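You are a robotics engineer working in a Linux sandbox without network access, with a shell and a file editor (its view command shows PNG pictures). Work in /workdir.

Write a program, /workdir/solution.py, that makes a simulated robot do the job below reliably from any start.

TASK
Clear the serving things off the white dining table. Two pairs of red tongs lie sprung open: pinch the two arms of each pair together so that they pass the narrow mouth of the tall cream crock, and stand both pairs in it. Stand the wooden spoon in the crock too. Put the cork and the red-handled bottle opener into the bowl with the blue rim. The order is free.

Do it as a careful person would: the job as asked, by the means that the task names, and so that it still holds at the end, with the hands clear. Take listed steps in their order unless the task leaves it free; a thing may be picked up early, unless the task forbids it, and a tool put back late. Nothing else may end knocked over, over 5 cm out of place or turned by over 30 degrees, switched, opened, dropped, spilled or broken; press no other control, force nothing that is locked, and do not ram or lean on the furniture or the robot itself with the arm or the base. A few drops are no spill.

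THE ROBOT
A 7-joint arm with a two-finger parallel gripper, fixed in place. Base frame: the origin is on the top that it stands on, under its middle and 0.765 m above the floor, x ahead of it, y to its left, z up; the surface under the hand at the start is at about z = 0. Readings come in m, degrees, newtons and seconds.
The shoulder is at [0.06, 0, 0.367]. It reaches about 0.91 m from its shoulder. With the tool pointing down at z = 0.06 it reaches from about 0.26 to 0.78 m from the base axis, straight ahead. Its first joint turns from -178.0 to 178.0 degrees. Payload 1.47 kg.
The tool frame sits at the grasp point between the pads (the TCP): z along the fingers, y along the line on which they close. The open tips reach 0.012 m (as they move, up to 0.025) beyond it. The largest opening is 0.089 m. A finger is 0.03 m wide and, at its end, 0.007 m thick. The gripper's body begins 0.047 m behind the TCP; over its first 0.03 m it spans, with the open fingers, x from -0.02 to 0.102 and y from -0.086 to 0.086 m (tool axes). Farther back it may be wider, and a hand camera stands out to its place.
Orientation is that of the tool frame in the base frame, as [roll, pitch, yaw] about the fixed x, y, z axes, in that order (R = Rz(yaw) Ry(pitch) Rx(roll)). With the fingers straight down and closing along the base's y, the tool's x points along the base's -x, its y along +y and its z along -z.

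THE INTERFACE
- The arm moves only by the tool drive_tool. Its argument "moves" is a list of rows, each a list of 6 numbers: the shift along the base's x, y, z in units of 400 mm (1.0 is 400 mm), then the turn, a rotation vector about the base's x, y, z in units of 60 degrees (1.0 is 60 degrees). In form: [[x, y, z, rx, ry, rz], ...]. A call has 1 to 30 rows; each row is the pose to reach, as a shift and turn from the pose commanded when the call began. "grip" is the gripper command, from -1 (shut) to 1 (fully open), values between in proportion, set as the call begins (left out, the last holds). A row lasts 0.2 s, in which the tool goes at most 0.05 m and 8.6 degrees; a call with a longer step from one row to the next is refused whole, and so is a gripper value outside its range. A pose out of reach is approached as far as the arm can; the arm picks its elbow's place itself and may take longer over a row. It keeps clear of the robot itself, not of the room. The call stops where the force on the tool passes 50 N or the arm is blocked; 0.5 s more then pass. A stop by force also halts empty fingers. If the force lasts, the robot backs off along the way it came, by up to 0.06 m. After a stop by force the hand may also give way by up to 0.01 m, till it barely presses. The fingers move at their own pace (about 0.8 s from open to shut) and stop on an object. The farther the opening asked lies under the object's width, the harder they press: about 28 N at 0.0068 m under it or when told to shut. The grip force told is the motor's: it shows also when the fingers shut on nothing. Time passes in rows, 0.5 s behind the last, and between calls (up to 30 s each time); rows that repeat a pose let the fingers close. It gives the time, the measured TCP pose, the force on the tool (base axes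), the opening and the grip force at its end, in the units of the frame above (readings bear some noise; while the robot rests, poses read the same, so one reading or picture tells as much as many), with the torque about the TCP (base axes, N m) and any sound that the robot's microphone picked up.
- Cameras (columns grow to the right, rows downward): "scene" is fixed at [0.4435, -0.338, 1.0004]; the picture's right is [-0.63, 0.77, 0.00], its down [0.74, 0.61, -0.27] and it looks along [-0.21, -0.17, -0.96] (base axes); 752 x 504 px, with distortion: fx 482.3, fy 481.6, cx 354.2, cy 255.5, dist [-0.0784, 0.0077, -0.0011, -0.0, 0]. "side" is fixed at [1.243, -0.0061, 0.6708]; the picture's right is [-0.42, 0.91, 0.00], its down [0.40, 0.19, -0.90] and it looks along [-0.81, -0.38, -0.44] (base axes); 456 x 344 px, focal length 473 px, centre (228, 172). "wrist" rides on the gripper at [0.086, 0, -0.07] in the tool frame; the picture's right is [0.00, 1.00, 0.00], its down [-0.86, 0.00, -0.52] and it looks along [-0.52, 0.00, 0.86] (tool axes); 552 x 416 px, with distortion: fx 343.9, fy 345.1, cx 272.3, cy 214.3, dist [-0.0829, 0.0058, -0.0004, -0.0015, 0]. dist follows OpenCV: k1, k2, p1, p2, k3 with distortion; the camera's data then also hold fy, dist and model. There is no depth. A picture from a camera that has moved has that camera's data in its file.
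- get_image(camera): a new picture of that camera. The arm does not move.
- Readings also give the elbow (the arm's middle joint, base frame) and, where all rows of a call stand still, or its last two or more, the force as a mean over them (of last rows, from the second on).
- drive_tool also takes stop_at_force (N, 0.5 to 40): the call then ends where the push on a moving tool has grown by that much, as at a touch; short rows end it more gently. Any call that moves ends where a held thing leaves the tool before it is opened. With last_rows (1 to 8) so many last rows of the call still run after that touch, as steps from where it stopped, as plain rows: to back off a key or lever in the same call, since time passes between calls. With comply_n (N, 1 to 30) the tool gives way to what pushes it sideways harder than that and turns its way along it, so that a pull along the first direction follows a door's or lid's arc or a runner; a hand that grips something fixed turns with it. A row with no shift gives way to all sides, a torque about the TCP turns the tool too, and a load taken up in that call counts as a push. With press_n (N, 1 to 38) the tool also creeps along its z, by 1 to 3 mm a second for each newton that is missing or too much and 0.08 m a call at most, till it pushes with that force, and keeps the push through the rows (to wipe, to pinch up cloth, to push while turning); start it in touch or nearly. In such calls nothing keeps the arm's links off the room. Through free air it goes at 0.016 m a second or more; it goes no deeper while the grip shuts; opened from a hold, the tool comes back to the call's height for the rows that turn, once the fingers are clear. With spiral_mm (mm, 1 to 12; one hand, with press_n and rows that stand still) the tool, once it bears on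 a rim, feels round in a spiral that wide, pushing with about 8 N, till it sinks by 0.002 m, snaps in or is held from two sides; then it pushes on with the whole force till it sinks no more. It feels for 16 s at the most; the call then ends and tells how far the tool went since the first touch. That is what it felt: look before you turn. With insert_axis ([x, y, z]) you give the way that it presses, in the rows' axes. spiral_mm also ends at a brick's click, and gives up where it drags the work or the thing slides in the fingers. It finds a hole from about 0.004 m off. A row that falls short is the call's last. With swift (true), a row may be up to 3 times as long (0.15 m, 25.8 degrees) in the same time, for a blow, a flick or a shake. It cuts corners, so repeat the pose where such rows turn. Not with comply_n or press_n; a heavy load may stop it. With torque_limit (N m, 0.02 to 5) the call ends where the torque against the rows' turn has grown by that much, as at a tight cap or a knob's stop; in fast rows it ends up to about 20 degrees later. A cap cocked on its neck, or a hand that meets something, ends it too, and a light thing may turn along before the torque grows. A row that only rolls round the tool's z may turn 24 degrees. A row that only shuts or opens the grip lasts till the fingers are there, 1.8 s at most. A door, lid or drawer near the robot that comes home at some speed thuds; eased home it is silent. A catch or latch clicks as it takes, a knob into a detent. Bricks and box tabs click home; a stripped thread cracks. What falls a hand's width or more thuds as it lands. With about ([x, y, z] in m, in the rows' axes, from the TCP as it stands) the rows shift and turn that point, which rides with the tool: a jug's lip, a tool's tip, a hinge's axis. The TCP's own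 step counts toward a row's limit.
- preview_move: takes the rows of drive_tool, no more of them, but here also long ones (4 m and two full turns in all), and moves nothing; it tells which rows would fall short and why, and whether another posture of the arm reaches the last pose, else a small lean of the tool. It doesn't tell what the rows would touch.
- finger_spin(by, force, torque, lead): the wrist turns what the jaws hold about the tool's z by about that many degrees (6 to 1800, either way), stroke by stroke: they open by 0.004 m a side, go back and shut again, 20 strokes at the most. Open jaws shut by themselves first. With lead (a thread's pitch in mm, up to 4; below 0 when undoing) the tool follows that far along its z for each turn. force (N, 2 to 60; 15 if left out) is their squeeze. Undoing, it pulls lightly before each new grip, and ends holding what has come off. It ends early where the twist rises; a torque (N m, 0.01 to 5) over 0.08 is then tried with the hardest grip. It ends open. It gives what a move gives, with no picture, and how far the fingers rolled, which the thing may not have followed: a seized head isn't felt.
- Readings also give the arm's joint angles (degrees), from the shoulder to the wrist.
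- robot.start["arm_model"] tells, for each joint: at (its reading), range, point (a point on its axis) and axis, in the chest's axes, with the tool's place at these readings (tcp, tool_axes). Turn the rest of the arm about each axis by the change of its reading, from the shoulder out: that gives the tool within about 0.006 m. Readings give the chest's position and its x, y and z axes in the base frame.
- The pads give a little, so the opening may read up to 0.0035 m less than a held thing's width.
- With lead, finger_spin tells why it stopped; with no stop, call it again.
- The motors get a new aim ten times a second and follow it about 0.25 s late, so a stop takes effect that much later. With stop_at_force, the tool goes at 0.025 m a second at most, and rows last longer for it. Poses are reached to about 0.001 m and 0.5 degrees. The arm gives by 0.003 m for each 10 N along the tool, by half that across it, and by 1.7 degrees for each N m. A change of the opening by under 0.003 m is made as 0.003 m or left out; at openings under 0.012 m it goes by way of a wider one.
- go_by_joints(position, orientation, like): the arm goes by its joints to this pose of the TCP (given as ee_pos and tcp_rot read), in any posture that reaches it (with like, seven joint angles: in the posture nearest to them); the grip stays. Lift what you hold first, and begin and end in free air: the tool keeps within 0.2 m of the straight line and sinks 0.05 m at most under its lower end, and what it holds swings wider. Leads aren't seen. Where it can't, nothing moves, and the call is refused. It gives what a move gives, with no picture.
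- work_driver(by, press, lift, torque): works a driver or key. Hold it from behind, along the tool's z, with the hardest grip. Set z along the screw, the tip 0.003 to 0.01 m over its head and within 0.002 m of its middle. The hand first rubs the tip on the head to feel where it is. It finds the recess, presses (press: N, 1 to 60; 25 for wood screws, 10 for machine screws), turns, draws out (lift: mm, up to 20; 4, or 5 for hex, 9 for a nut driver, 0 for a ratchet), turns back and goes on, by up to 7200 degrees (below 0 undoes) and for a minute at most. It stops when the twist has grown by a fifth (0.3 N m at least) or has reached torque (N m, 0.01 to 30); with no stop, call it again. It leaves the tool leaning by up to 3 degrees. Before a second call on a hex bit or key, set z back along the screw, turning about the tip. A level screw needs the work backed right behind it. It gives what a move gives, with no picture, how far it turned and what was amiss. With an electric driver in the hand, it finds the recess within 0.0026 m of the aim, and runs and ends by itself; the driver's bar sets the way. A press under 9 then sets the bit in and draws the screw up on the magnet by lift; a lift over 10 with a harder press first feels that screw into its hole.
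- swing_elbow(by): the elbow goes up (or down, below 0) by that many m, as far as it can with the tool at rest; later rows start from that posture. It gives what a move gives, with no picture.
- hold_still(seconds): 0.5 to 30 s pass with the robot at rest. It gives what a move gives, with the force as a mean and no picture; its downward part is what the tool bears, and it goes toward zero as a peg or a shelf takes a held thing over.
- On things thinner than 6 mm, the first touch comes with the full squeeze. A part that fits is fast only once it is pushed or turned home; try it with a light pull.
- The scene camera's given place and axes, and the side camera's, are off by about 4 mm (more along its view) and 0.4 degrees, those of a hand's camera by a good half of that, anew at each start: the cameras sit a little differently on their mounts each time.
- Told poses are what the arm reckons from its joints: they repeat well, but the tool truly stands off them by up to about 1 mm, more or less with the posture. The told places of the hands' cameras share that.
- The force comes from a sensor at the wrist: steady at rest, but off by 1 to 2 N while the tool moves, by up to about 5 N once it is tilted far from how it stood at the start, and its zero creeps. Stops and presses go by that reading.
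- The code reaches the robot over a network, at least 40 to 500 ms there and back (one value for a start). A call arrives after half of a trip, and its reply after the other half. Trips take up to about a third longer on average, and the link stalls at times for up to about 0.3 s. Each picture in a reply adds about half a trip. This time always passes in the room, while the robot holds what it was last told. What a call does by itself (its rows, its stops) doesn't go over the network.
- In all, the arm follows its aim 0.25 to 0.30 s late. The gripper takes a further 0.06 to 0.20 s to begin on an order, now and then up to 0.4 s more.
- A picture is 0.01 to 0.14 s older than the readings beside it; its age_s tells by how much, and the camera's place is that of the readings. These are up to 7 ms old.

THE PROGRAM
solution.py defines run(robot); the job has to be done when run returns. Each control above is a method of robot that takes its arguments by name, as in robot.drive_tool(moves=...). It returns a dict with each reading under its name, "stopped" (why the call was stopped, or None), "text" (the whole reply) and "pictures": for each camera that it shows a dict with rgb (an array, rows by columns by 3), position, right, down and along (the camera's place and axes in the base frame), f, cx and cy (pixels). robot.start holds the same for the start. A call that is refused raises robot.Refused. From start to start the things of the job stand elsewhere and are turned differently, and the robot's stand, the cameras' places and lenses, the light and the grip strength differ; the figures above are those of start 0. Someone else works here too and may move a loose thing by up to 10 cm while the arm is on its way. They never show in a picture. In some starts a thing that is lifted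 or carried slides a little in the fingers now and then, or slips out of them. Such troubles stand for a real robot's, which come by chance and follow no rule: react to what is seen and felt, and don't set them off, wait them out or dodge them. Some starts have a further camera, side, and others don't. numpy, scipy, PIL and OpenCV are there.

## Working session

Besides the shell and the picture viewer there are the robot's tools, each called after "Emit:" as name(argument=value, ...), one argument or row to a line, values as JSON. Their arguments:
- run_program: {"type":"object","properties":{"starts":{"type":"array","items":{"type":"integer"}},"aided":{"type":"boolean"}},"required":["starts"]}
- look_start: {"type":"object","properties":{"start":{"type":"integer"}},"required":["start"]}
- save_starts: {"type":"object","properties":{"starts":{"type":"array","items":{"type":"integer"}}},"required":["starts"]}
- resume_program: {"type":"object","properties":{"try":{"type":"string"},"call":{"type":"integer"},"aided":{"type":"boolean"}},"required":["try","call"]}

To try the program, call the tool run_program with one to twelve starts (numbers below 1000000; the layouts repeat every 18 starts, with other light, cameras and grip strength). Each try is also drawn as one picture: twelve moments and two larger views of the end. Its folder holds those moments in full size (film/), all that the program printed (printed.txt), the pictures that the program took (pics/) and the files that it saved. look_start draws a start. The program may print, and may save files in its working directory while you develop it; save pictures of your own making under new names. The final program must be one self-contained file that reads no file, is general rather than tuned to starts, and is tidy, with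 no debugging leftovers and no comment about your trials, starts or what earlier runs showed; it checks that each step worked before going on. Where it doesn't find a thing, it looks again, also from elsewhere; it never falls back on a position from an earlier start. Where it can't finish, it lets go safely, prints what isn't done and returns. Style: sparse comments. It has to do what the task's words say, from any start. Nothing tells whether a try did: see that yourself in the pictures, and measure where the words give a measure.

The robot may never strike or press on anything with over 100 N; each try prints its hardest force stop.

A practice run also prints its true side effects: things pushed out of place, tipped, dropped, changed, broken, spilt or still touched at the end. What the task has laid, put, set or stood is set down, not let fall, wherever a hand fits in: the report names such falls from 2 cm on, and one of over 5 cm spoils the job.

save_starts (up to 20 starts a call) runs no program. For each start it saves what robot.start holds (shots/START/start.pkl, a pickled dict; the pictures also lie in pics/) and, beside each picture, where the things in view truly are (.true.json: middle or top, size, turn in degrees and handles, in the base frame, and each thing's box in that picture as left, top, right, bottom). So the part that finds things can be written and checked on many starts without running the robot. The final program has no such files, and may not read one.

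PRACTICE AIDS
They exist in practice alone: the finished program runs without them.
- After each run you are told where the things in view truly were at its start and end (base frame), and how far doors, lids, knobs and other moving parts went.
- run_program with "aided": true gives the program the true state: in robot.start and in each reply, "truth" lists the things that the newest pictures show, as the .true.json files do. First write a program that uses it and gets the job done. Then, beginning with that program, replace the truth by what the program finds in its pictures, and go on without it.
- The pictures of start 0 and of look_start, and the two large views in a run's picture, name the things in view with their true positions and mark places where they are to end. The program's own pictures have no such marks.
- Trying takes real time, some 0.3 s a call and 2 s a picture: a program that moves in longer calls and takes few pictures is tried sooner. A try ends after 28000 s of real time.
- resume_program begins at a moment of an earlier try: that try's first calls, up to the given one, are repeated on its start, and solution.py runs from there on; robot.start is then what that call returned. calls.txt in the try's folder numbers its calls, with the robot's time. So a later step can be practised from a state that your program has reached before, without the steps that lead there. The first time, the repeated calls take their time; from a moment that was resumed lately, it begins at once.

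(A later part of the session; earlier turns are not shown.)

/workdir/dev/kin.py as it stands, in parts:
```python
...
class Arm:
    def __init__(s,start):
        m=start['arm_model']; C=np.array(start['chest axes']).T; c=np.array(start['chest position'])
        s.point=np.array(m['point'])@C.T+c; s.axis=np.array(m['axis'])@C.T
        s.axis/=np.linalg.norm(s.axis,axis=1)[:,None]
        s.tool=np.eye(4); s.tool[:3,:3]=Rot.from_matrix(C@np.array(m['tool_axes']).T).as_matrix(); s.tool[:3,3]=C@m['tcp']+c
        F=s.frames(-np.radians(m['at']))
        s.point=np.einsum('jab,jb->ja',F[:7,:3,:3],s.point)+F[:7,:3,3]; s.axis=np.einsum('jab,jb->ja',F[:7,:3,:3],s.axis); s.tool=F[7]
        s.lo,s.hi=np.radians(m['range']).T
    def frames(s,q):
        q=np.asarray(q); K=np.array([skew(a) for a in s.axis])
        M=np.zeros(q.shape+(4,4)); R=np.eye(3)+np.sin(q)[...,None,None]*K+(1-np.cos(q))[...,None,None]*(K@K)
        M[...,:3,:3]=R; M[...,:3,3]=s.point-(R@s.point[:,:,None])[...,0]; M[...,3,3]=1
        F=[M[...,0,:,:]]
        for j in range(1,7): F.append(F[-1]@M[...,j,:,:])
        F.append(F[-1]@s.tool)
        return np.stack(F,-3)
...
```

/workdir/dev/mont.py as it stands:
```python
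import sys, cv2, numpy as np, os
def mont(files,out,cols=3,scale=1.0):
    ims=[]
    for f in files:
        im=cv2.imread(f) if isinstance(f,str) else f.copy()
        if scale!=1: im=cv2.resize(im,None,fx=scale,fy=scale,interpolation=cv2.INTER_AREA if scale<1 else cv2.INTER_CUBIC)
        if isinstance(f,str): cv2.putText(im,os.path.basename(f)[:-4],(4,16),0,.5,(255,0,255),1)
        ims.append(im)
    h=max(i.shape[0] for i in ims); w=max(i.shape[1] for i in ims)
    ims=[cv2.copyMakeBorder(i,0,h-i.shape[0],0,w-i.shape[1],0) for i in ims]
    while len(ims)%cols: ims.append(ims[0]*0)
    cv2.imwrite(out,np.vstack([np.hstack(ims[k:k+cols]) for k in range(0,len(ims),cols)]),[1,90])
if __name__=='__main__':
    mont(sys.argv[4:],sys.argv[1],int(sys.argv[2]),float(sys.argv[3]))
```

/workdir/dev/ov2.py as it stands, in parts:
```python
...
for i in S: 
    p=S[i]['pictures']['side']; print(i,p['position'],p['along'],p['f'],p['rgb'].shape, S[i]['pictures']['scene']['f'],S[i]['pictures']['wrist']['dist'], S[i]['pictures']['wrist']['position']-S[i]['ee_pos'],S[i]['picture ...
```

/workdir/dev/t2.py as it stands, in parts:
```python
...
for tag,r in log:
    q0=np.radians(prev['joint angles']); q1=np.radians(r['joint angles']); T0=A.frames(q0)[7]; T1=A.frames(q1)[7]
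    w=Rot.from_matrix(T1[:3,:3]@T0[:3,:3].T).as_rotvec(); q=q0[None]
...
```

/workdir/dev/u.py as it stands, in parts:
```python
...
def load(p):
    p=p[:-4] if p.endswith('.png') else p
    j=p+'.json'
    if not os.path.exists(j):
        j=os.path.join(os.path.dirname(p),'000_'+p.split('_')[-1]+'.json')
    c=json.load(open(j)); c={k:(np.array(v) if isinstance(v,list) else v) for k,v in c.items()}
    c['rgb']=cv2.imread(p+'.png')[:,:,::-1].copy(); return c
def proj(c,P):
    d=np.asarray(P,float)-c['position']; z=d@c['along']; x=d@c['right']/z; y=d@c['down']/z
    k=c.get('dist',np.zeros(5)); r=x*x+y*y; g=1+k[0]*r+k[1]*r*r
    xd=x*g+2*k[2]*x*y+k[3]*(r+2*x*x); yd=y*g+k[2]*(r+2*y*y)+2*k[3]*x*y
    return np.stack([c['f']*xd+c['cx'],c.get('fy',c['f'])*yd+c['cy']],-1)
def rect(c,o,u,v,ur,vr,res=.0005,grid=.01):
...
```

View /workdir/v/m.png

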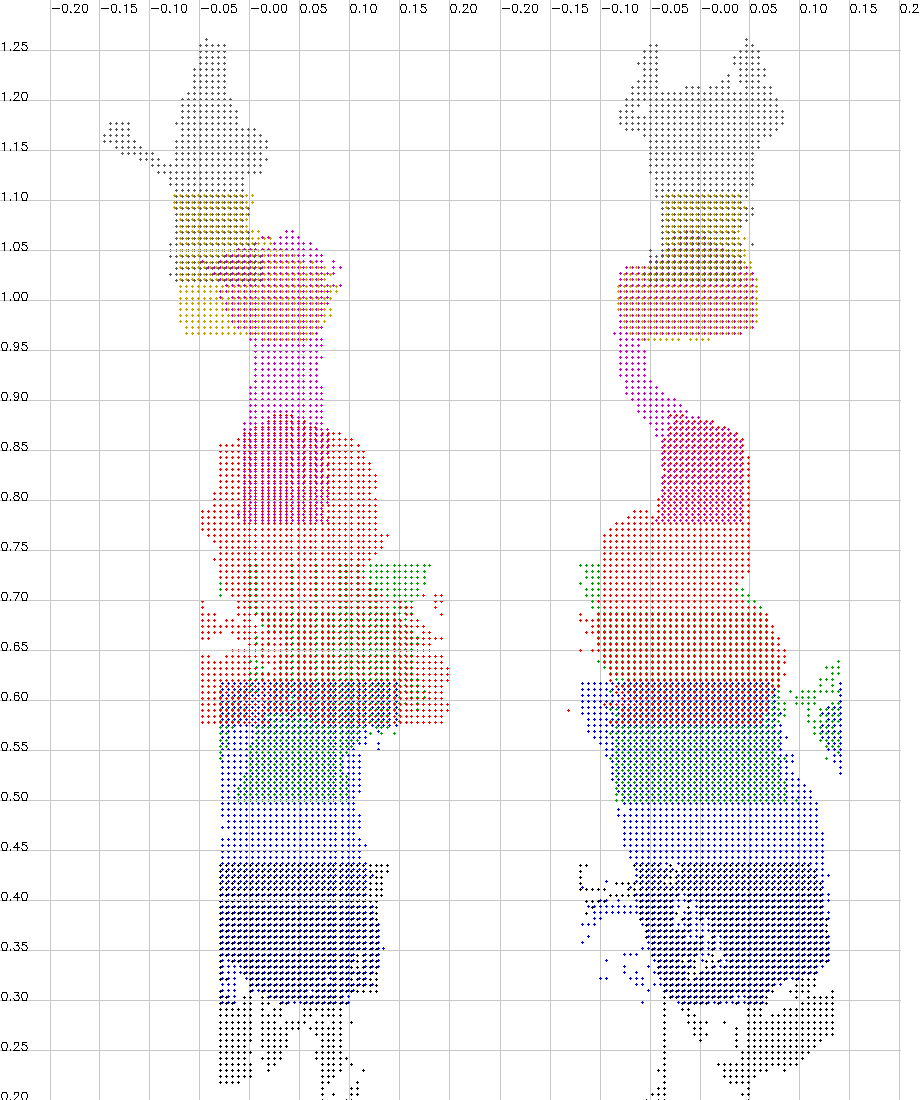

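```bash
cd /workdir; cat > dev/t3.py <<'E'
from u import *; from kin import *
L=[(0,0,0,-67,55),(0,0,0,0,60),(1,0,65,0,58),(1,0,65,53,56),(1,0,45,103,56),(1,0,10,153,52),(1,0,0,193,50),
(2,10,0,223,52),(2,30,15,263,55),(2,52,20,293,55),(3,52,-50,293,52),(3,15,-50,323,52),(3,-15,-45,363,52),(3,-25,-15,403,50),(3,-25,0,443,46),
(4,-25,0,478,46),(4,-25,-35,518,40),(4,-25,-55,558,38),(4,-25,-60,598,38),(4,-25,-55,636,42),(5,-25,12,636,50),(5,-60,10,636,50),(5,-101,0,631,46),(5,-101,0,673,43),(5,-101,0,713,43)]
H=[(0,s*14,-130,39) for s in(-1,1)]+[(0,s*16,-100,38) for s in(-1,1)]+[(0,s*22,-70,28) for s in(-1,1)]+[(-42,s*10,z,22) for s in(-1,1) for z in (-88,-112)]+[(90,0,-77,21),(68,0,-98,12),(50,0,-112,12)]
def fing(w):
    tip=-.03+np.sqrt(.055**2-(w/2-.009)**2); o=[]
    for s in(-1,1):
        for x in(-.011,0,.011):
            for dy,dz,r in((.0035,.004,.004),(.004,.014,.0045),(.005,.026,.006),(.009,.04,.009)): o.append((x,s*(w/2+dy),tip-dz,r))
        o+= [(0,s*(w/2+.021),tip-.061,.019),(0,s*(w/4+.03),tip/2-.07,.019)]
    return np.array(o)
ims=[]
for st,k,c in((15,1,'scene'),(15,5,'scene'),(11,3,'scene'),(2,4,'scene'),(11,6,'side'),(15,9,'side')):
    s=pickle.load(open(f'shots/{st}/start.pkl','rb')); A=Arm(s)
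    q,p=pickle.load(open(f'runs/003_start{st}/log.pkl','rb'))[k]; p=p[c]; F=A.frames(np.radians(q)); im=p['rgb'][:,:,::-1].copy()
    S=[(F[j,:3,:3]@(np.array([x,y,z])/1e3+A.point[1])+F[j,:3,3],r/1e3) for j,x,y,z,r in L]+[(F[7,:3,:3]@h[:3]+F[7,:3,3],h[3]) for h in np.r_[np.array(H)/1e3,fing(.089)]]
    for P,r in S: cv2.circle(im,tuple(proj(p,P).astype(int)),int(r*p['f']/((P-p['position'])@p['along'])),(0,0,255),1)
    ims.append(cv2.resize(im,(660,442)) if c=='scene' else im)
mont(ims,'v/m.jpg',2)
ims=[]
for st,ctr in ((2,[.402,-.581,0]),(8,[.414,-.59,0]),(2,[.219,-.813,0])):
    p=load(f'shots/{st}/pics/000_side'); p=pickle.load(open(f'shots/{st}/start.pkl','rb'))['pictures']['side']; d=np.array(ctr)-p['position']; d[2]=0; d/=np.linalg.norm(d)
    ims.append(rect(p,ctr,np.cross(d,[0,0,1]),[0,0,-1],(-.08,.08),(-.24,.03),.0005))
for st,ctr in ((8,[.028,-.368,0]),(13,[-.007,-.332,0])):
    p=pickle.load(open(f'shots/{st}/start.pkl','rb'))['pictures']['side']; d=np.array(ctr)-p['position']; d[2]=0; d/=np.linalg.norm(d)
    ims.append(rect(p,ctr,np.cross(d,[0,0,1]),[0,0,-1],(-.18,.18),(-.5,.03),.001,.02))
mont(ims,'v/m2.jpg',5)
def back(c,uv,z):
    K=np.array([[c['f'],0,c['cx']],[0,c.get('fy',c['f']),c['cy']],[0,0,1]]); x,y=cv2.undistortPoints(np.array([[uv]],float),K,c.get('dist',np.zeros(5)))[0,0]
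    d=c['along']+x*c['right']+y*c['down']; return c['position']+d*(z-c['position'][2])/d[2]
p=pickle.load(open(f'shots/0/start.pkl','rb'))['pictures']['scene']
print([back(p,uv,.1) for uv in((620,230),(541,336),(697,449))])
p=pickle.load(open(f'shots/1/start.pkl','rb'))['pictures']['scene']
print([back(p,uv,.1) for uv in((502,73),(525,202),(701,186))])
E
python3 dev/t3.py
```

```text
[array([-0.1356, -0.1181,  0.1   ]), array([ 0.1454, -0.1285,  0.1   ]), array([0.1341, 0.2205, 0.1   ])]
[array([-0.1596, -0.1332,  0.1   ]), array([ 0.1347, -0.1439,  0.1   ]), array([0.1264, 0.2111, 0.1   ])]
```

View /workdir/v/m.jpg

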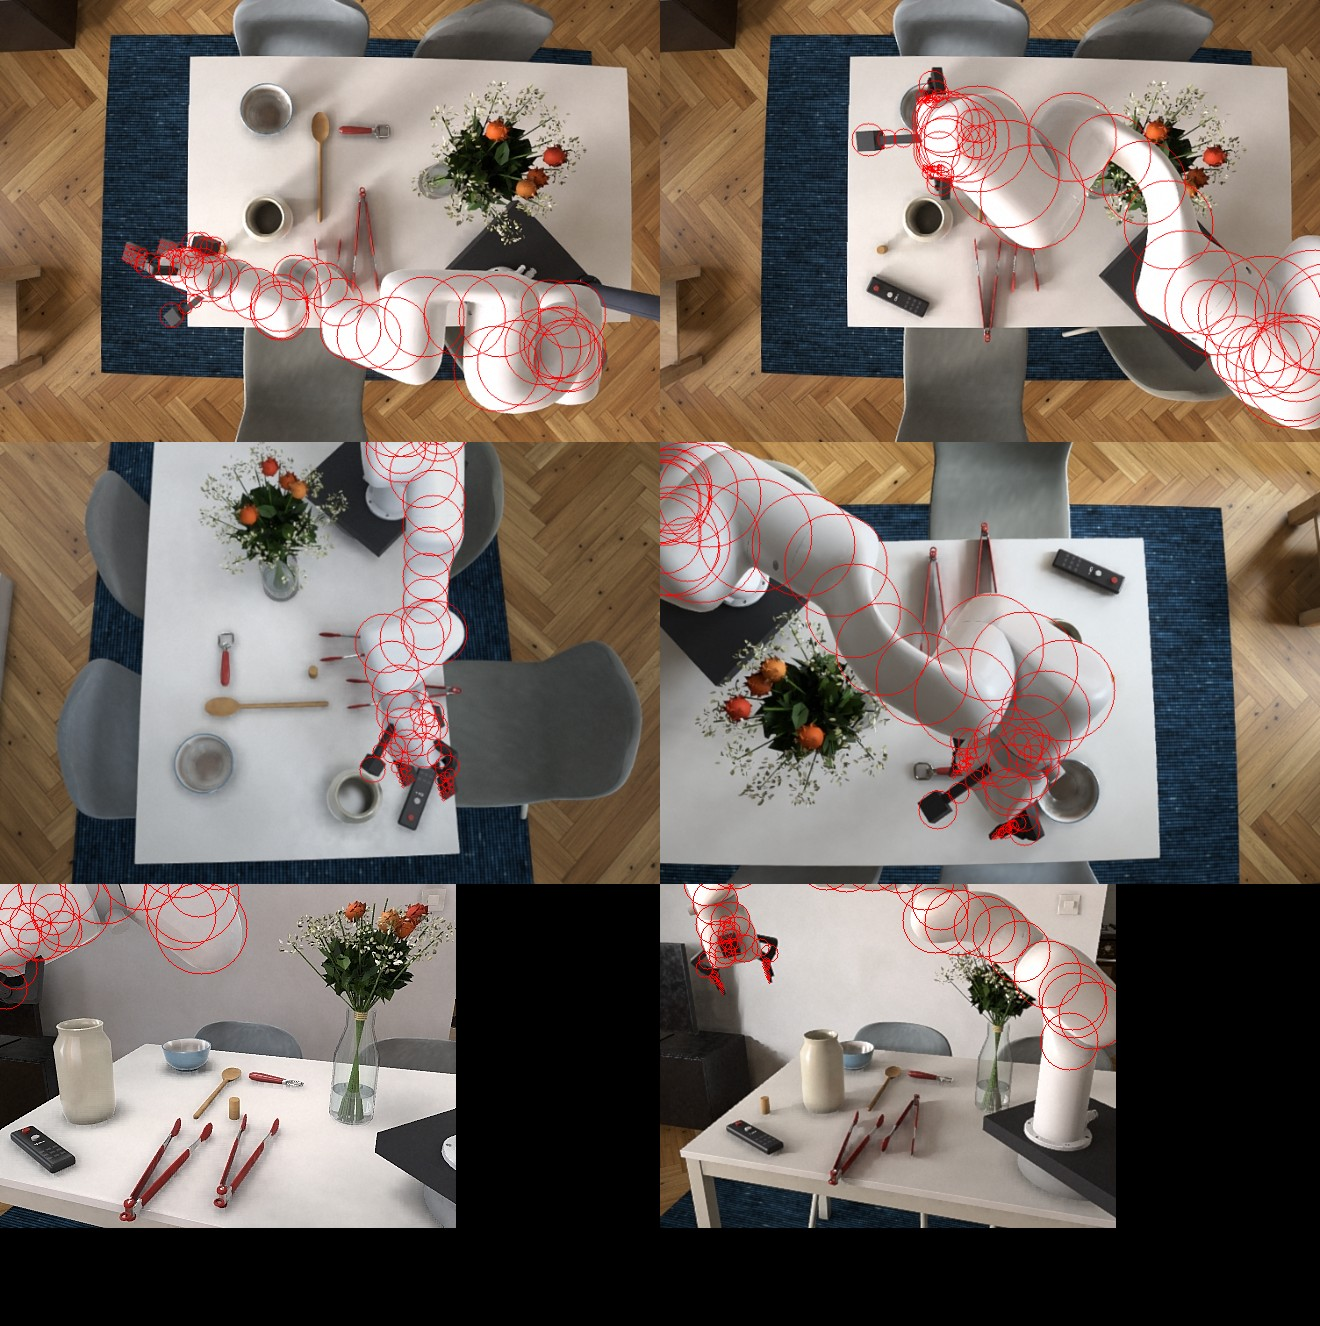

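View /workdir/v/m2.jpg

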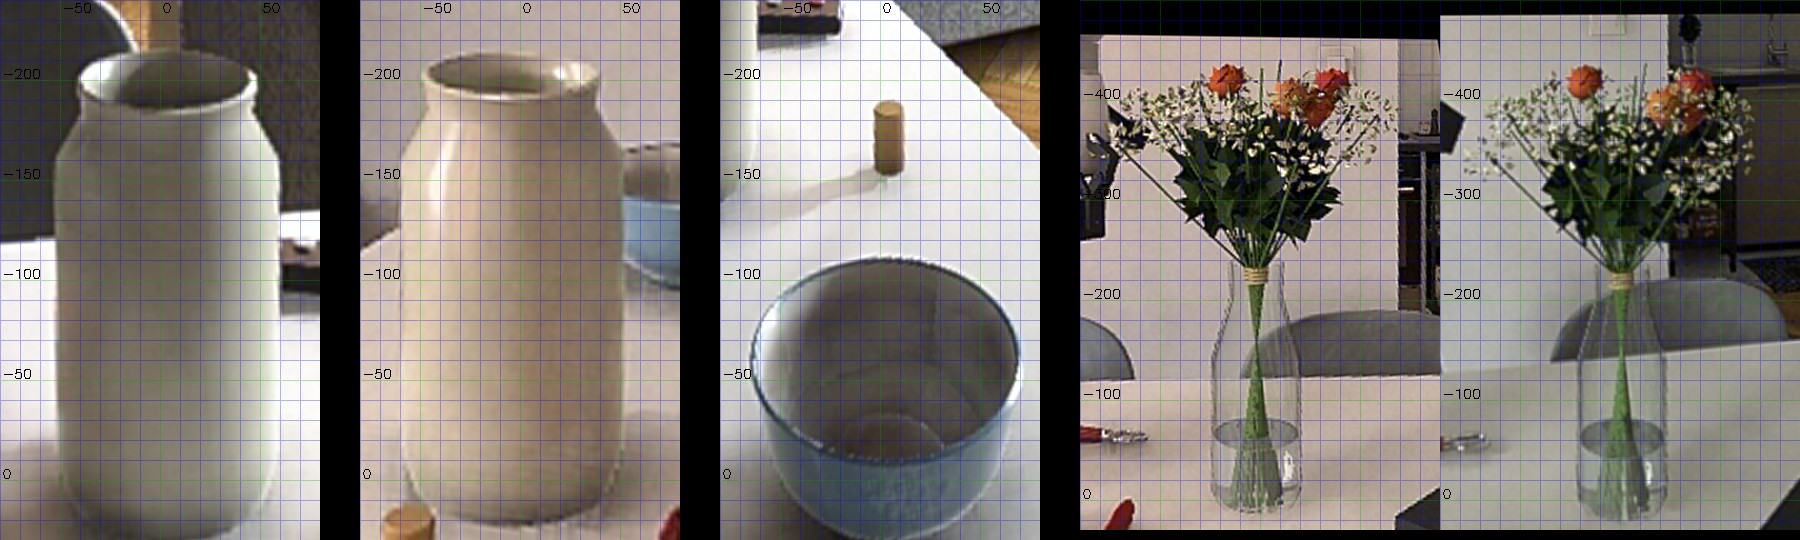

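```bash
cd /workdir; cat > dev/t4.py <<'E'
from u import *
ims=[]
def P(st,c): return pickle.load(open(f'shots/{st}/start.pkl','rb'))['pictures'][c]
for st,ctr in ((8,[.219,-.813,0]),(5,[.148,-.742,0])):
    p=P(st,'side'); d=np.array(ctr)-p['position']; d[2]=0; d/=np.linalg.norm(d)
    ims.append(rect(p,ctr,np.cross(d,[0,0,1]),[0,0,-1],(-.09,.09),(-.1,.02),.0004))
s=np.sqrt(.5)
ims.append(rect(P(3,'wrist'),[.42,-.38,.011],[-1,0,0],[0,1,0],(-.09,.09),(-.06,.06),.0004))
ims.append(rect(P(2,'side'),[.064,-.601,0],[-s,s,0],[0,0,-1],(-.09,.09),(-.07,.05),.0004))
ims.append(rect(load('runs/002_start13/pics/029_wrist'),[.184,-.778,.064],[1,0,0],[0,-1,0],(-.09,.09),(-.075,.075),.0004))
ims.append(rect(load('runs/002_start13/pics/022_wrist'),[.437,-.648,.2],[1,0,0],[0,-1,0],(-.09,.09),(-.075,.075),.0004))
ims.append(rect(P(13,'scene'),[.184,-.778,.02],[1,0,0],[0,-1,0],(-.09,.09),(-.075,.075),.0004))
ims.append(rect(P(13,'scene'),[.437,-.648,.2],[1,0,0],[0,-1,0],(-.09,.09),(-.075,.075),.0004))
mont(ims,'v/m.jpg',4)
E
python3 dev/t4.py
```

```text
(no output)
```

View /workdir/v/m.jpg

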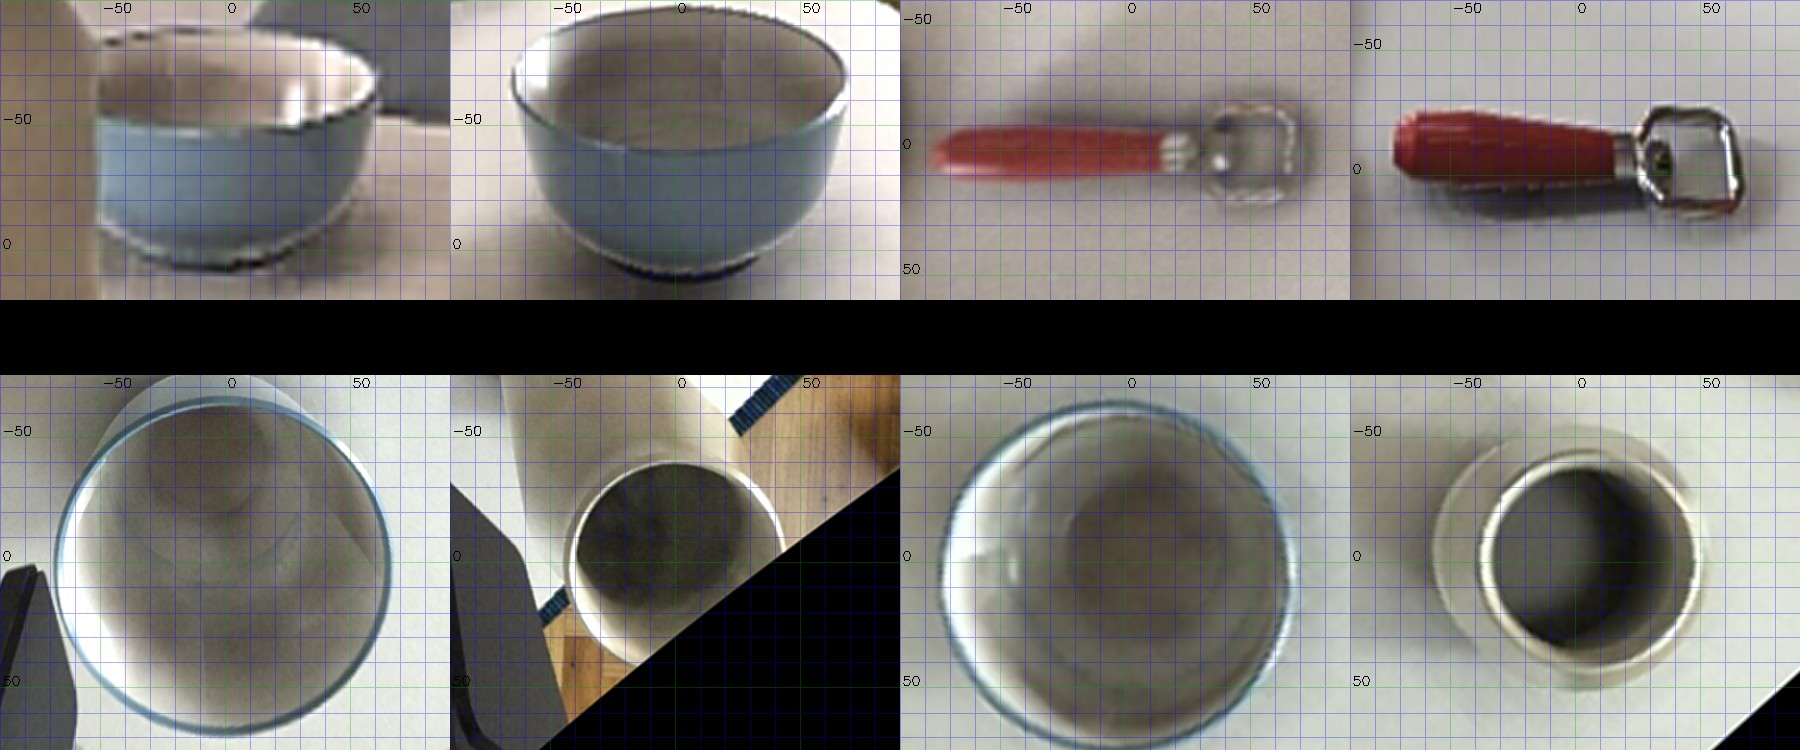

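```bash
cd /workdir; mkdir -p src; cat > src/10_base.py <<'E'
"""Clears the table: tongs and spoon into the crock, cork and bottle opener into the bowl."""
import itertools

import cv2
import numpy as np
from scipy.optimize import least_squares
from scipy.sparse.csgraph import dijkstra
from scipy.spatial import cKDTree
from scipy.spatial.transform import Rotation

X, Y, Z = np.eye(3)
rad = np.radians
inv = np.linalg.inv
norm = np.linalg.norm


class Trouble(Exception):
    """A step did not work or cannot be done."""


# ---------------------------------------------------------------- geometry

def unit(v):
    return v / norm(v, axis=-1, keepdims=True)


def heading(angle):
    return np.array([np.cos(angle), np.sin(angle), 0.0])


def pose(place=(0, 0, 0), turn=(0, 0, 0)):
    T = np.eye(4)
    T[:3, :3] = Rotation.from_rotvec(turn).as_matrix()
    T[:3, 3] = place
    return T


def frame(place, x, z):
    """The pose whose x axis is x and whose z axis is as near to z as can be."""
    x = unit(np.asarray(x, float))
    y = unit(np.cross(z, x))
    T = np.eye(4)
    T[:3] = np.c_[x, y, np.cross(x, y), place]
    return T


def carry(T, points):
    return points @ T[..., :3, :3].swapaxes(-1, -2) + T[..., None, :3, 3]


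def spot(T, point):
    return T[:3, :3] @ point + T[:3, 3]


def raised(T, height):
    return pose(height * Z) @ T


def turn_between(A, B):
    return Rotation.from_matrix(B[..., :3, :3] @ A[..., :3, :3].swapaxes(-1, -2)).as_rotvec()


def blend(A, B, t):
    T = pose(turn=t * turn_between(A, B)) @ A
    T[:3, 3] = (1 - t) * A[:3, 3] + t * B[:3, 3]
    return T


def circle(radius, z=0.0, n=24):
    a = np.arange(n) * 2 * np.pi / n
    return np.c_[radius * np.cos(a), radius * np.sin(a), np.full(n, z)]


def revolve(profile, step=0.004):
    """Surface points of a round thing with this (radius, height) profile."""
    rings = [p for a, b in zip(profile, profile[1:])
             for p in np.linspace(a, b, int(norm(np.subtract(a, b)) / step) + 2)]
    return np.concatenate([circle(r, z, int(2 * np.pi * r / step) + 1) for r, z in rings])


# ---------------------------------------------------------------- the arm

# Covering spheres in mm: link, x, y, z (from the shoulder, all joints at zero), radius.
LINKS = np.array([
    (0, 0, 0, -67, 55), (0, 0, 0, 0, 60), (1, 0, 65, 0, 58), (1, 0, 65, 53, 56), (1, 0, 45, 103, 56),
    (1, 0, 10, 153, 52), (1, 0, 0, 193, 50), (2, 10, 0, 223, 52), (2, 30, 15, 263, 55), (2, 52, 20, 293, 57),
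    (3, 52, -50, 293, 55), (3, 15, -50, 323, 54), (3, -15, -45, 363, 54), (3, -25, -15, 403, 50),
    (3, -25, 0, 443, 46), (4, -25, 0, 478, 46), (4, -25, -35, 518, 40), (4, -25, -55, 558, 38),
    (4, -25, -60, 598, 38), (4, -25, -55, 636, 44), (5, -25, 14, 636, 52), (5, -60, 10, 636, 50),
    (5, -101, 0, 631, 48), (5, -101, 0, 673, 43), (5, -101, 0, 713, 43)])
# In the tool frame: the gripper's body, its plug box and the camera on its stalk.
PALM = np.array([s for y in (-1, 1) for s in (
    (0, 14 * y, -130, 39), (0, 16 * y, -100, 38), (0, 22 * y, -70, 27),
    (-42, 10 * y, -88, 22), (-42, 10 * y, -112, 22))]
    + [(90, 0, -77, 22), (68, 0, -98, 12), (50, 0, -112, 12)]) / 1000
OPEN = 0.089
FINGER_HALF = 0.015


def finger_reach(opening):
    """How far the tips stand beyond the TCP; they swing on 55 mm links."""
    return np.sqrt(0.055 ** 2 - (opening / 2 - 0.009) ** 2) - 0.030


def hand_spheres(opening):
    """Rows of x, y, z, radius and the room to keep, in the tool frame."""
    tip, half = finger_reach(opening), opening / 2
    rows = [(*s, 0.006) for s in PALM]
    for side in (-1, 1):
        rows += [(x, side * (half + out), tip - back, r, 0.0) for x in (-0.011, 0, 0.011)
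                 for out, back, r in ((.0035, .004, .004), (.004, .014, .0045), (.005, .026, .006), (.009, .04, .009))]
        rows += [(0, side * (half + 0.021), tip - 0.061, 0.019, 0.003),
                 (0, side * (half / 2 + 0.03), tip / 2 - 0.07, 0.019, 0.003)]
    return np.array(rows)


class Arm:
    def __init__(self, start):
        model = start["arm_model"]
        chest = np.eye(4)
        chest[:3] = np.c_[np.transpose(start["chest axes"]), start["chest position"]]
        self.low, self.high = rad(model["range"]).T
        self.tool = chest @ frame(model["tcp"], model["tool_axes"][0], model["tool_axes"][2])
        self._set_joints(carry(chest, np.array(model["point"])), unit(np.array(model["axis"]) @ chest[:3, :3].T))
        zero = self.frames(-rad(model["at"]))
        self.tool = zero[7]
        self._set_joints(*self._joints(zero))
        self.shoulder = self.point[1]

    def _set_joints(self, point, axis):
        self.point, self.axis = point, axis
        self.cross = np.array([np.cross(np.eye(3), a) for a in axis])

    def _joints(self, F):
        R = F[..., :7, :3, :3]
        return (R @ self.point[..., None])[..., 0] + F[..., :7, :3, 3], (R @ self.axis[..., None])[..., 0]

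    def frames(self, q):
        """The motions of the seven links, then the tool's pose."""
        a = q[..., None, None]
        R = np.eye(3) + np.sin(a) * self.cross + (1 - np.cos(a)) * (self.cross @ self.cross)
        F = np.zeros(q.shape[:-1] + (8, 4, 4))
        F[..., :7, :3, :3] = R
        F[..., :7, :3, 3] = self.point - (R @ self.point[..., None])[..., 0]
        F[..., 3, 3] = 1
        F[..., 7, :, :] = self.tool
        for j in range(1, 8):
            F[..., j, :, :] = F[..., j - 1, :, :] @ F[..., j, :, :]
        return F

    def tool_at(self, q):
        return self.frames(q)[..., 7, :, :]

    def solve(self, T, q, rounds):
        """Least-motion inverse kinematics for a batch; also tells which postures arrived."""
        for _ in range(rounds):
            F = self.frames(q)
            miss = np.c_[T[..., :3, 3] - F[:, 7, :3, 3], 0.3 * turn_between(F[:, 7], T)]
            point, axis = self._joints(F)
            J = np.concatenate([np.cross(axis, F[:, 7:, :3, 3] - point), 0.3 * axis], -1)
            step = (J @ np.linalg.solve(J.swapaxes(1, 2) @ J + 1e-4 * np.eye(6), miss[..., None]))[..., 0]
            q = np.clip(q + step / np.maximum(1, np.abs(step).max(1, keepdims=True) / 0.5), self.low, self.high)
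        return q, norm(miss, axis=1) < 0.001

    def seeds(self, T, rng):
        away = T[:, :3, 3] - 0.2 * T[:, :3, 2] - self.shoulder
        q = rad(rng.uniform([-35, 0, -50, 40, -120, -70, -140], [35, 60, 50, 130, 120, 130, 140], (len(T), 7)))
        q[:, 0] += np.arctan2(away[:, 1], away[:, 0])
        return q

    def spheres(self, F, hand):
        """Centres, radii and the room to keep, for the links and the given spheres of the tool."""
        links = F[..., LINKS[:, 0], :3, :]
        centres = (links[..., :3] @ (LINKS[:, 1:4] / 1000 + self.shoulder)[..., None])[..., 0] + links[..., 3]
        return (np.concatenate([centres, carry(F[..., 7, :, :], hand[:, :3])], -2),
                np.r_[LINKS[:, 4] / 1000, hand[:, 3]], np.r_[np.full(len(LINKS), 0.018), hand[:, 4]])

    @staticmethod
    def own_room(centres, radii):
        """The gap between what the wrist carries and the arm up to its forearm."""
        near, far = centres[..., :18, :], centres[..., len(LINKS) + 6:, :]
        squared = ((near ** 2).sum(-1)[..., None] + (far ** 2).sum(-1)[..., None, :]
                   - 2 * near @ far.swapaxes(-1, -2))
        return (np.sqrt(np.abs(squared)) - radii[:18, None] - radii[len(LINKS) + 6:]).min((-1, -2))


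# ---------------------------------------------------------------- obstacles

STAND = np.array([(-0.17, -0.15, -0.1), (0.15, 0.23, 0.11)])
BOUQUET_TOP, BOUQUET_RADIUS, VASE_RADIUS = 0.435, 0.145, 0.047
FAR = 0.05


class Room:
    """Free space: above the table, beside the robot's stand, the bouquet and a cloud of small things."""

    def __init__(self, bouquet, cloud=()):
        self.bouquet = bouquet
        self.tree = cKDTree(np.concatenate([[(9, 9, 9)], *cloud]))

    def distance(self, P):
        z = P[..., 2]
        stand = norm(np.maximum(np.maximum(STAND[0] - P, P - STAND[1]), 0), axis=-1)
        column = np.hypot(np.hypot(P[..., 0] - 0.06, P[..., 1]), np.maximum(z - 0.3, 0)) - 0.065
        r = norm(P[..., :2] - self.bouquet, axis=-1)
        side, top = r - BOUQUET_RADIUS + 0.02, z - BOUQUET_TOP + 0.02
        crown = np.where((side > 0) & (top > 0), np.hypot(side, top), np.maximum(side, top)) - 0.02
        crown = np.maximum(crown, 0.64 * (r - 0.05) - 0.77 * (z - 0.235))
        vase = np.maximum(r - VASE_RADIUS, z - 0.3)
        return np.minimum.reduce([stand, column, crown, vase])

    def gap(self, P, radii, keep):
        """The least spare room of sets of spheres, up to FAR."""
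        need = radii + keep
        gaps = np.minimum(self.distance(P), P[..., 2]) - need
        for group, reach in ((need > 0.03, 0.08), (need <= 0.03, 0.03)):
            low = group & (P[..., 2] < 0.31 + reach + FAR)
            near = self.tree.query(P[low], distance_upper_bound=reach + FAR)[0]
            gaps[low] = np.minimum(gaps[low], near - np.broadcast_to(need, gaps.shape)[low])
        return np.minimum(gaps.min(-1), FAR)

    def hand_gap(self, T, hand):
        return self.gap(carry(T, hand[:, :3]), hand[:, 3], hand[:, 4])

    def arm_gap(self, arm, q, hand):
        centres, radii, keep = arm.spheres(arm.frames(q), hand)
        return np.minimum(self.gap(centres[..., 5:, :], radii[5:], keep[5:]), arm.own_room(centres, radii))
E
cat > src/20_motion.py <<'E'


# ---------------------------------------------------------------- planning

JOINT_WEIGHT = np.array([1.2, 1.2, 0.8, 0.8, 0.5, 0.5, 0.35])


def joint_distance(a, b):
    return norm((a - b) * JOINT_WEIGHT, axis=-1)


class Planner:
    def __init__(self, arm):
        self.arm = arm
        self.rng = np.random.default_rng(1)

    def postures(self, room, tracks, hand, prices=None, limit=60, tries=20):
        """Clear postures for tracks of tool poses: the track's number, the joints along it, and a cost.

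        A track begins in free air. Tracks that the hand itself cannot follow are sorted out first;
        of the others, the cheapest are tried."""
        arm = self.arm
        tracks = np.array(tracks)
        prices = np.zeros(len(tracks)) if prices is None else np.array(prices, float)
        wrist = tracks[..., :3, 3] - 0.247 * tracks[..., :3, 2]
        able = np.flatnonzero(norm(wrist - arm.shoulder, axis=-1).max(1) < 0.715)
        gaps = room.hand_gap(tracks[able], hand).min(1) if len(able) else np.zeros(0)
        able = able[gaps > 0]
        which = np.repeat(able[np.argsort(prices[able], kind="stable")[:limit]], tries)
        if len(which):
            q, ok = arm.solve(tracks[which, 0], arm.seeds(tracks[which, 0], self.rng), 22)
            which, path = which[ok], [q[ok]]
        if not len(which):
            return which, np.zeros((0, tracks.shape[1], 7)), np.zeros(0)
        good = np.ones(len(which), bool)
        for k in range(1, tracks.shape[1]):
            q, ok = arm.solve(tracks[which, k], path[-1], 6)
            good &= ok & (np.abs(q - path[-1]).max(1) < rad(30))
            path.append(q)
        path = np.stack(path, 1)
        slack = np.minimum(path - arm.low, arm.high - path).min((1, 2))
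        good &= (slack > rad(12)) & (path[..., 3].min(1) > rad(26)) & (np.abs(path[..., 2]).max(1) < rad(110))
        which, path, slack = which[good], path[good], slack[good]
        if not len(which):
            return which, path, np.zeros(0)
        gap = room.arm_gap(arm, path, hand).min(1)
        links = room.arm_gap(arm, path, hand[:1]).min(1)
        cost = (prices[which] + 25 * np.maximum(0.03 - links, 0) + 3 * np.maximum(rad(30) - slack, 0)
                + 2 * np.maximum(rad(45) - path[..., 3].min(1), 0) + 0.15 * np.abs(path[:, 0, [2, 4]]).sum(1))
        return which[gap > 0], path[gap > 0], cost[gap > 0]

    def route(self, room, a, b, hand, toll=None):
        """Joint waypoints from a to b, by a lazily checked roadmap; toll prices the tool's poses."""
        arm, rng = self.arm, self.rng
        spare = np.minimum(room.arm_gap(arm, np.array([a, b]), hand) - 0.002, 0.02)

        def price(p, q):
            way = np.linspace(p, q, int(joint_distance(p, q) / 0.045) + 3)
            need = np.minimum(0.02, np.minimum(spare[0] + 0.05 * joint_distance(way, a),
                                               spare[1] + 0.05 * joint_distance(way, b)))
            if (room.arm_gap(arm, way, hand) < need).any():
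                return np.inf
            return 0.15 + joint_distance(p, q) * (1 + (toll(arm.tool_at(way)) if toll else 0))

        direct = price(a, b)
        if direct < 0.2 + 1.15 * joint_distance(a, b):
            return [a, b]
        A, B = arm.tool_at(a), arm.tool_at(b)
        for count, spread in ((120, 0.25), (260, 0.6)):
            t = np.clip(rng.uniform(-0.2, 1.2, count), 0, 1)
            seeds = a + t[:, None] * (b - a)
            poses = np.array([pose(rng.normal(0, 0.15 * spread, 3) + rng.uniform(0, 0.2 + spread / 3) * Z)
                              @ blend(A, B, s) for s in t])
            nodes = np.r_[arm.solve(poses, seeds, 12)[0],
                          seeds + rng.normal(0, spread, (count, 7)) - rng.uniform(0, 0.6, (count, 1)) * np.eye(7)[1]]
            nodes = nodes[(np.minimum(nodes - arm.low, arm.high - nodes).min(1) > rad(10)) & (nodes[:, 3] > rad(22))]
            nodes = np.r_[[a, b], nodes[room.arm_gap(arm, nodes, hand) > 0.025]]
            cost = 0.15 + joint_distance(nodes[:, None], nodes)
            if toll:
                own = np.array([toll(T[None]) for T in arm.tool_at(nodes)])
                cost += (cost - 0.15) * (own[:, None] + own) / 2
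            known = np.zeros(cost.shape, bool)
            cost[0, 1], known[0, 1] = direct, True
            for _ in range(900):
                total, before = dijkstra(cost, indices=0, return_predecessors=True)
                if not np.isfinite(total[1]):
                    break
                way = [1]
                while way[0]:
                    way.insert(0, before[way[0]])
                open_edges = [(i, j) for i, j in zip(way, way[1:]) if not known[i, j]]
                if not open_edges:
                    return list(nodes[way])
                for i, j in open_edges:
                    cost[i, j] = cost[j, i] = min(price(nodes[i], nodes[j]), np.inf)
                    known[i, j] = known[j, i] = True
            if np.isfinite(direct):
                return [a, b]
        raise Trouble("no clear way for the arm")


# ---------------------------------------------------------------- driving

class Driver:
    def __init__(self, robot, arm):
        self.robot, self.arm = robot, arm
        self.reading = robot.start

    @property
    def tool(self):
        turn = Rotation.from_euler("xyz", self.reading["tcp_rot"], degrees=True)
        return pose(self.reading["ee_pos"], turn.as_rotvec())

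    @property
    def joints(self):
        return rad(self.reading["joint angles"])

    @property
    def opening(self):
        return self.reading["grip_width"]

    @property
    def force(self):
        return np.array(self.reading["force"])

    def rest(self, seconds=0.5):
        self.reading = self.robot.hold_still(seconds=seconds)

    def grip(self, opening):
        order = float(np.clip(2 * opening / OPEN - 1, -1, 1))
        self.reading = self.robot.drive_tool(moves=[[0] * 6] * 3, grip=order)

    def through(self, poses, speed=0.12, guard=None):
        """Straight moves through these poses; tells why the robot stopped early, or None."""
        rows, last = [], self.tool
        for T in poses:
            steps = max(norm(T[:3, 3] - last[:3, 3]) / (0.2 * speed),
                        norm(turn_between(last, T)) / min(rad(7), 0.9 * speed))
            rows += [blend(last, T, t) for t in np.linspace(0, 1, int(steps) + 2)[1:]]
            last = T
        rows.append(last)
        options = {"stop_at_force": guard} if guard else {}
        for part in np.array_split(rows, -(-len(rows) // 30)):
            here = self.tool
            moves = np.c_[(part[:, :3, 3] - here[:3, 3]) / 0.4, turn_between(here, part) / rad(60)]
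            self.reading = self.robot.drive_tool(moves=moves.tolist(), **options)
            if self.reading["stopped"]:
                return self.reading["stopped"]
        return None

    def follow(self, waypoints):
        """Joint moves in short legs; tells why the robot stopped early, or None."""
        for a, b in zip(waypoints, waypoints[1:]):
            legs = int(np.abs((b - a) * JOINT_WEIGHT).max() / rad(30)) + 1
            for q in np.linspace(a, b, legs + 1)[1:]:
                T = self.arm.tool_at(q)
                angles = Rotation.from_matrix(T[:3, :3]).as_euler("xyz", degrees=True)
                try:
                    self.reading = self.robot.go_by_joints(position=T[:3, 3].tolist(), orientation=angles.tolist(),
                                                           like=np.degrees(q).tolist())
                except self.robot.Refused:
                    self.through(self.arm.tool_at(np.linspace(self.joints, q, 6)[1:]))
                if self.reading["stopped"]:
                    return self.reading["stopped"]
        return None
E
cat > src/25_things.py <<'E'


# ---------------------------------------------------------------- the things

CROCK_RIM, CROCK_FLOOR, CROCK_NECK = 0.200, 0.005, 0.0365
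CROCK = revolve([(0.056, 0.01), (0.056, 0.16), (0.046, 0.182), (0.045, 0.2), (0.04, 0.201), (CROCK_NECK, 0.188)], 0.006)
BOWL_RIM, BOWL_RADIUS = 0.065, 0.0655
BOWL_INSIDE = np.array([(0, 0.01), (0.025, 0.011), (0.042, 0.018), (0.054, 0.035), (0.063, BOWL_RIM)])
BOWL = revolve([*BOWL_INSIDE, (0.067, BOWL_RIM), (0.058, 0.03)])
TONGS_OPEN, TONGS_SHUT = rad(6.0), rad(-0.7)


def rod(x0, r0, x1, r1):
    return np.r_[circle(r0, x0, 10), circle(r1, x1, 10)][:, [2, 0, 1]]


def plate(outline, thickness):
    """An upright plate, from (x, half height) pairs."""
    return np.array([(x, y * thickness / 2, z * h) for x, h in outline for y in (-1, 1) for z in (-1, 1)])


def tongs_parts(spread):
    """The red parts, then the steel ones; the hinge is the origin, the tips lie along x."""
    red, steel = [np.r_[circle(0.008, z, 10), circle(0.008, z * 0.75, 10)] for z in (-0.0145, 0.0145)], []
    ring = circle(0.006, 0, 8) - 0.0105 * X
    red += [np.r_[[a, b]].repeat(6, 0) + np.tile(0.0015 * np.r_[np.eye(3), -np.eye(3)], (2, 1))
            for a, b in zip(ring[1:], ring[2:])]
    for side in (-1, 1):
        arm = pose(turn=side * spread * Z) @ pose(side * 0.0056 * Y)
        red += [carry(arm, plate([(0.019, 0.009), (0.162, 0.009)], 0.0045)),
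                carry(arm, plate([(0.206, 0.007), (0.228, 0.0145), (0.245, 0.0145), (0.256, 0.009), (0.261, 0.002)], 0.0035))]
        steel += [carry(arm, plate([(a, 0.008), (b, 0.008)], 0.002)) for a, b in ((0, 0.019), (0.162, 0.206))]
    return red, steel


def spoon_parts():
    oval = circle(1, 0, 16) * (0.043, 0.024, 0)
    return [rod(0.001, 0.006, 0.217, 0.0053), np.r_[oval + (0.256, 0, 0.009), 0.6 * oval + (0.256, 0, -0.004)]], []


def opener_parts():
    head = np.array([(x, y * s, z) for x, y in ((0.1, 0.008), (0.11, 0.02), (0.14, 0.018))
                     for s in (-1, 1) for z in (-0.003, 0.003)])
    return [np.r_[rod(0, 0.007, 0.012, 0.0105), rod(0.035, 0.011, 0.088, 0.008)]], [rod(0.088, 0.007, 0.1, 0.006), head]


def cork_parts():
    return [rod(-0.022, 0.0115, 0.022, 0.0115)], []


def fill(parts, step=0.005):
    """Points all over convex parts."""
    points = np.concatenate([np.linspace(a, b, int(norm(a - b) / step * 1.5) + 2)
                             for part in parts for a, b in itertools.combinations(part, 2)])
    return points[np.unique(np.round(points / step), axis=0, return_index=True)[1]]


def chain(*runs):
    """Spheres along x, as (from, to, radius) runs."""
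    return np.array([(x, 0, 0, r, 0.0) for a, b, r in runs for x in np.linspace(a, b, int((b - a) / 0.025) + 2)])


class Kind:
    """Shape and handling of one kind of thing. Its x axis runs to the end that goes in first."""

    def __init__(self, name, colour, parts, height, ends, balance, station, widths, spheres, pinched=None):
        self.name, self.colour = name, colour
        self.parts, self.held_parts = parts, pinched or parts
        self.cloud = fill(parts[0] + parts[1])
        self.held_cloud = fill(self.held_parts[0] + self.held_parts[1])
        self.height = height
        self.back, self.tip = ends
        self.balance, self.station = balance, station
        self.held_width, self.span = widths
        self.spheres = spheres


TONGS = Kind("tongs", "red", tongs_parts(TONGS_OPEN), 0.015, (-0.018, 0.261), 0.115, 0.03, (0.015, 0.052),
             chain((0, 0.25, 0.015)), tongs_parts(TONGS_SHUT))
SPOON = Kind("wooden spoon", "wood", spoon_parts(), 0.006, (0, 0.299), 0.165, 0.022, (0.012, 0.038),
             chain((0, 0.21, 0.008), (0.24, 0.275, 0.024)))
OPENER = Kind("bottle opener", "red", opener_parts(), 0.011, (0, 0.14), 0.065, 0.055, (0.021, 0.048),
              chain((0.01, 0.09, 0.011), (0.12, 0.12, 0.021)))
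CORK = Kind("cork", "wood", cork_parts(), 0.0115, (-0.022, 0.022), 0.0, 0.0, (0.023, 0.05),
            chain((-0.011, 0.011, 0.016)))


class Thing:
    def __init__(self, kind, at):
        self.kind, self.at = kind, at

    @property
    def cloud(self):
        return carry(self.at, self.kind.cloud)

    @property
    def middle(self):
        return spot(self.at, self.kind.balance * X)


def tool_on(point, along, pitch, flip, lowest):
    """The tool over a point, closing across 'along', with its z 'pitch' down from that direction.

    The pads cover the point as well as they can without the tips going under 'lowest'."""
    z = np.cos(pitch) * along - np.sin(pitch) * Z
    x = np.sin(pitch) * along + np.cos(pitch) * Z
    drop = FINGER_HALF * abs(x[2])
    depth = min((point[2] - lowest - drop) / -z[2], 0.014)
    # Where the pads' middle would stay above the point, their lower corner takes it.
    aside = min(max(0.008 - depth, 0) * -z[2] / max(abs(x[2]), 1e-6), 0.009) if abs(x[2]) > 0.05 else 0
    depth += aside * abs(x[2]) / -z[2]
    place = point + aside * np.sign(x[2]) * x + (depth - finger_reach(0.018)) * z
    return frame(place, flip * x, z)
E
cat > dev/t5.py <<'E'
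import sys,time,pickle
for f in ('10_base','20_motion','25_things'): exec(open(f'src/{f}.py').read())
np.set_printoptions(precision=3,suppress=True,linewidth=170)
s=pickle.load(open('shots/2/start.pkl','rb')); arm=Arm(s); pl=Planner(arm)
print(arm.tool_at(rad(s['joint angles']))[:3,3],s['ee_pos'],len(TONGS.cloud),len(CROCK),len(BOWL))
room=Room(np.array([.028,-.368]),[CROCK+[.402,-.581,0],BOWL+[.219,-.813,0]])
for name,p,d,k in (('opener',[.075,-.612,.011],135,OPENER),('spoon',[.31,-.524,.006],-135,SPOON),('t1',[.50,-.305,.015],-135,TONGS)):
  for pitch in (45,60,75,90,105,120,135):
    for flip in (1,-1):
        t=time.time()
        T=tool_on(np.array(p),heading(rad(d)),rad(pitch),flip,.002)
        w,path,c=pl.postures(room,[[raised(T,.07),T]],hand_spheres(k.span),tries=60)
        i=np.argmin(c) if len(c) else None
        print(name,pitch,flip,T[:3,3],len(w),'' if i is None else (c[i].round(2),np.degrees(path[i,1]).round(),room.arm_gap(arm,path[i],hand_spheres(.05)[:1])),round(time.time()-t,2))
E
python3 dev/t5.py
```

```text
[-0.011 -0.534  0.387] [-0.0123, -0.5334, 0.387] 846 2410 3236
opener 45 1 [ 0.08  -0.617  0.03 ] 0  0.0
opener 45 -1 [ 0.08  -0.617  0.03 ] 0  0.0
opener 60 1 [ 0.076 -0.613  0.031] 0  0.0
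opener 60 -1 [ 0.076 -0.613  0.031] 0  0.0Traceback (most recent call last):
  File "/workdir/dev/t5.py", line 12, in <module>
    w,path,c=pl.postures(room,[[raised(T,.07),T]],hand_spheres(k.span),tries=60)
             ~~~~~~~~~~~^^^^^^^^^^^^^^^^^^^^^^^^^^^^^^^^^^^^^^^^^^^^^^^^^^^^^^^^
  File "<string>", line 47, in postures
  File "<string>", line 227, in arm_gap
  File "<string>", line 184, in own_room
    return umr_minimum(a, axis, None, out, keepdims, initial, where)
ValueError: zero-size array to reduction operation minimum which has no identity
```

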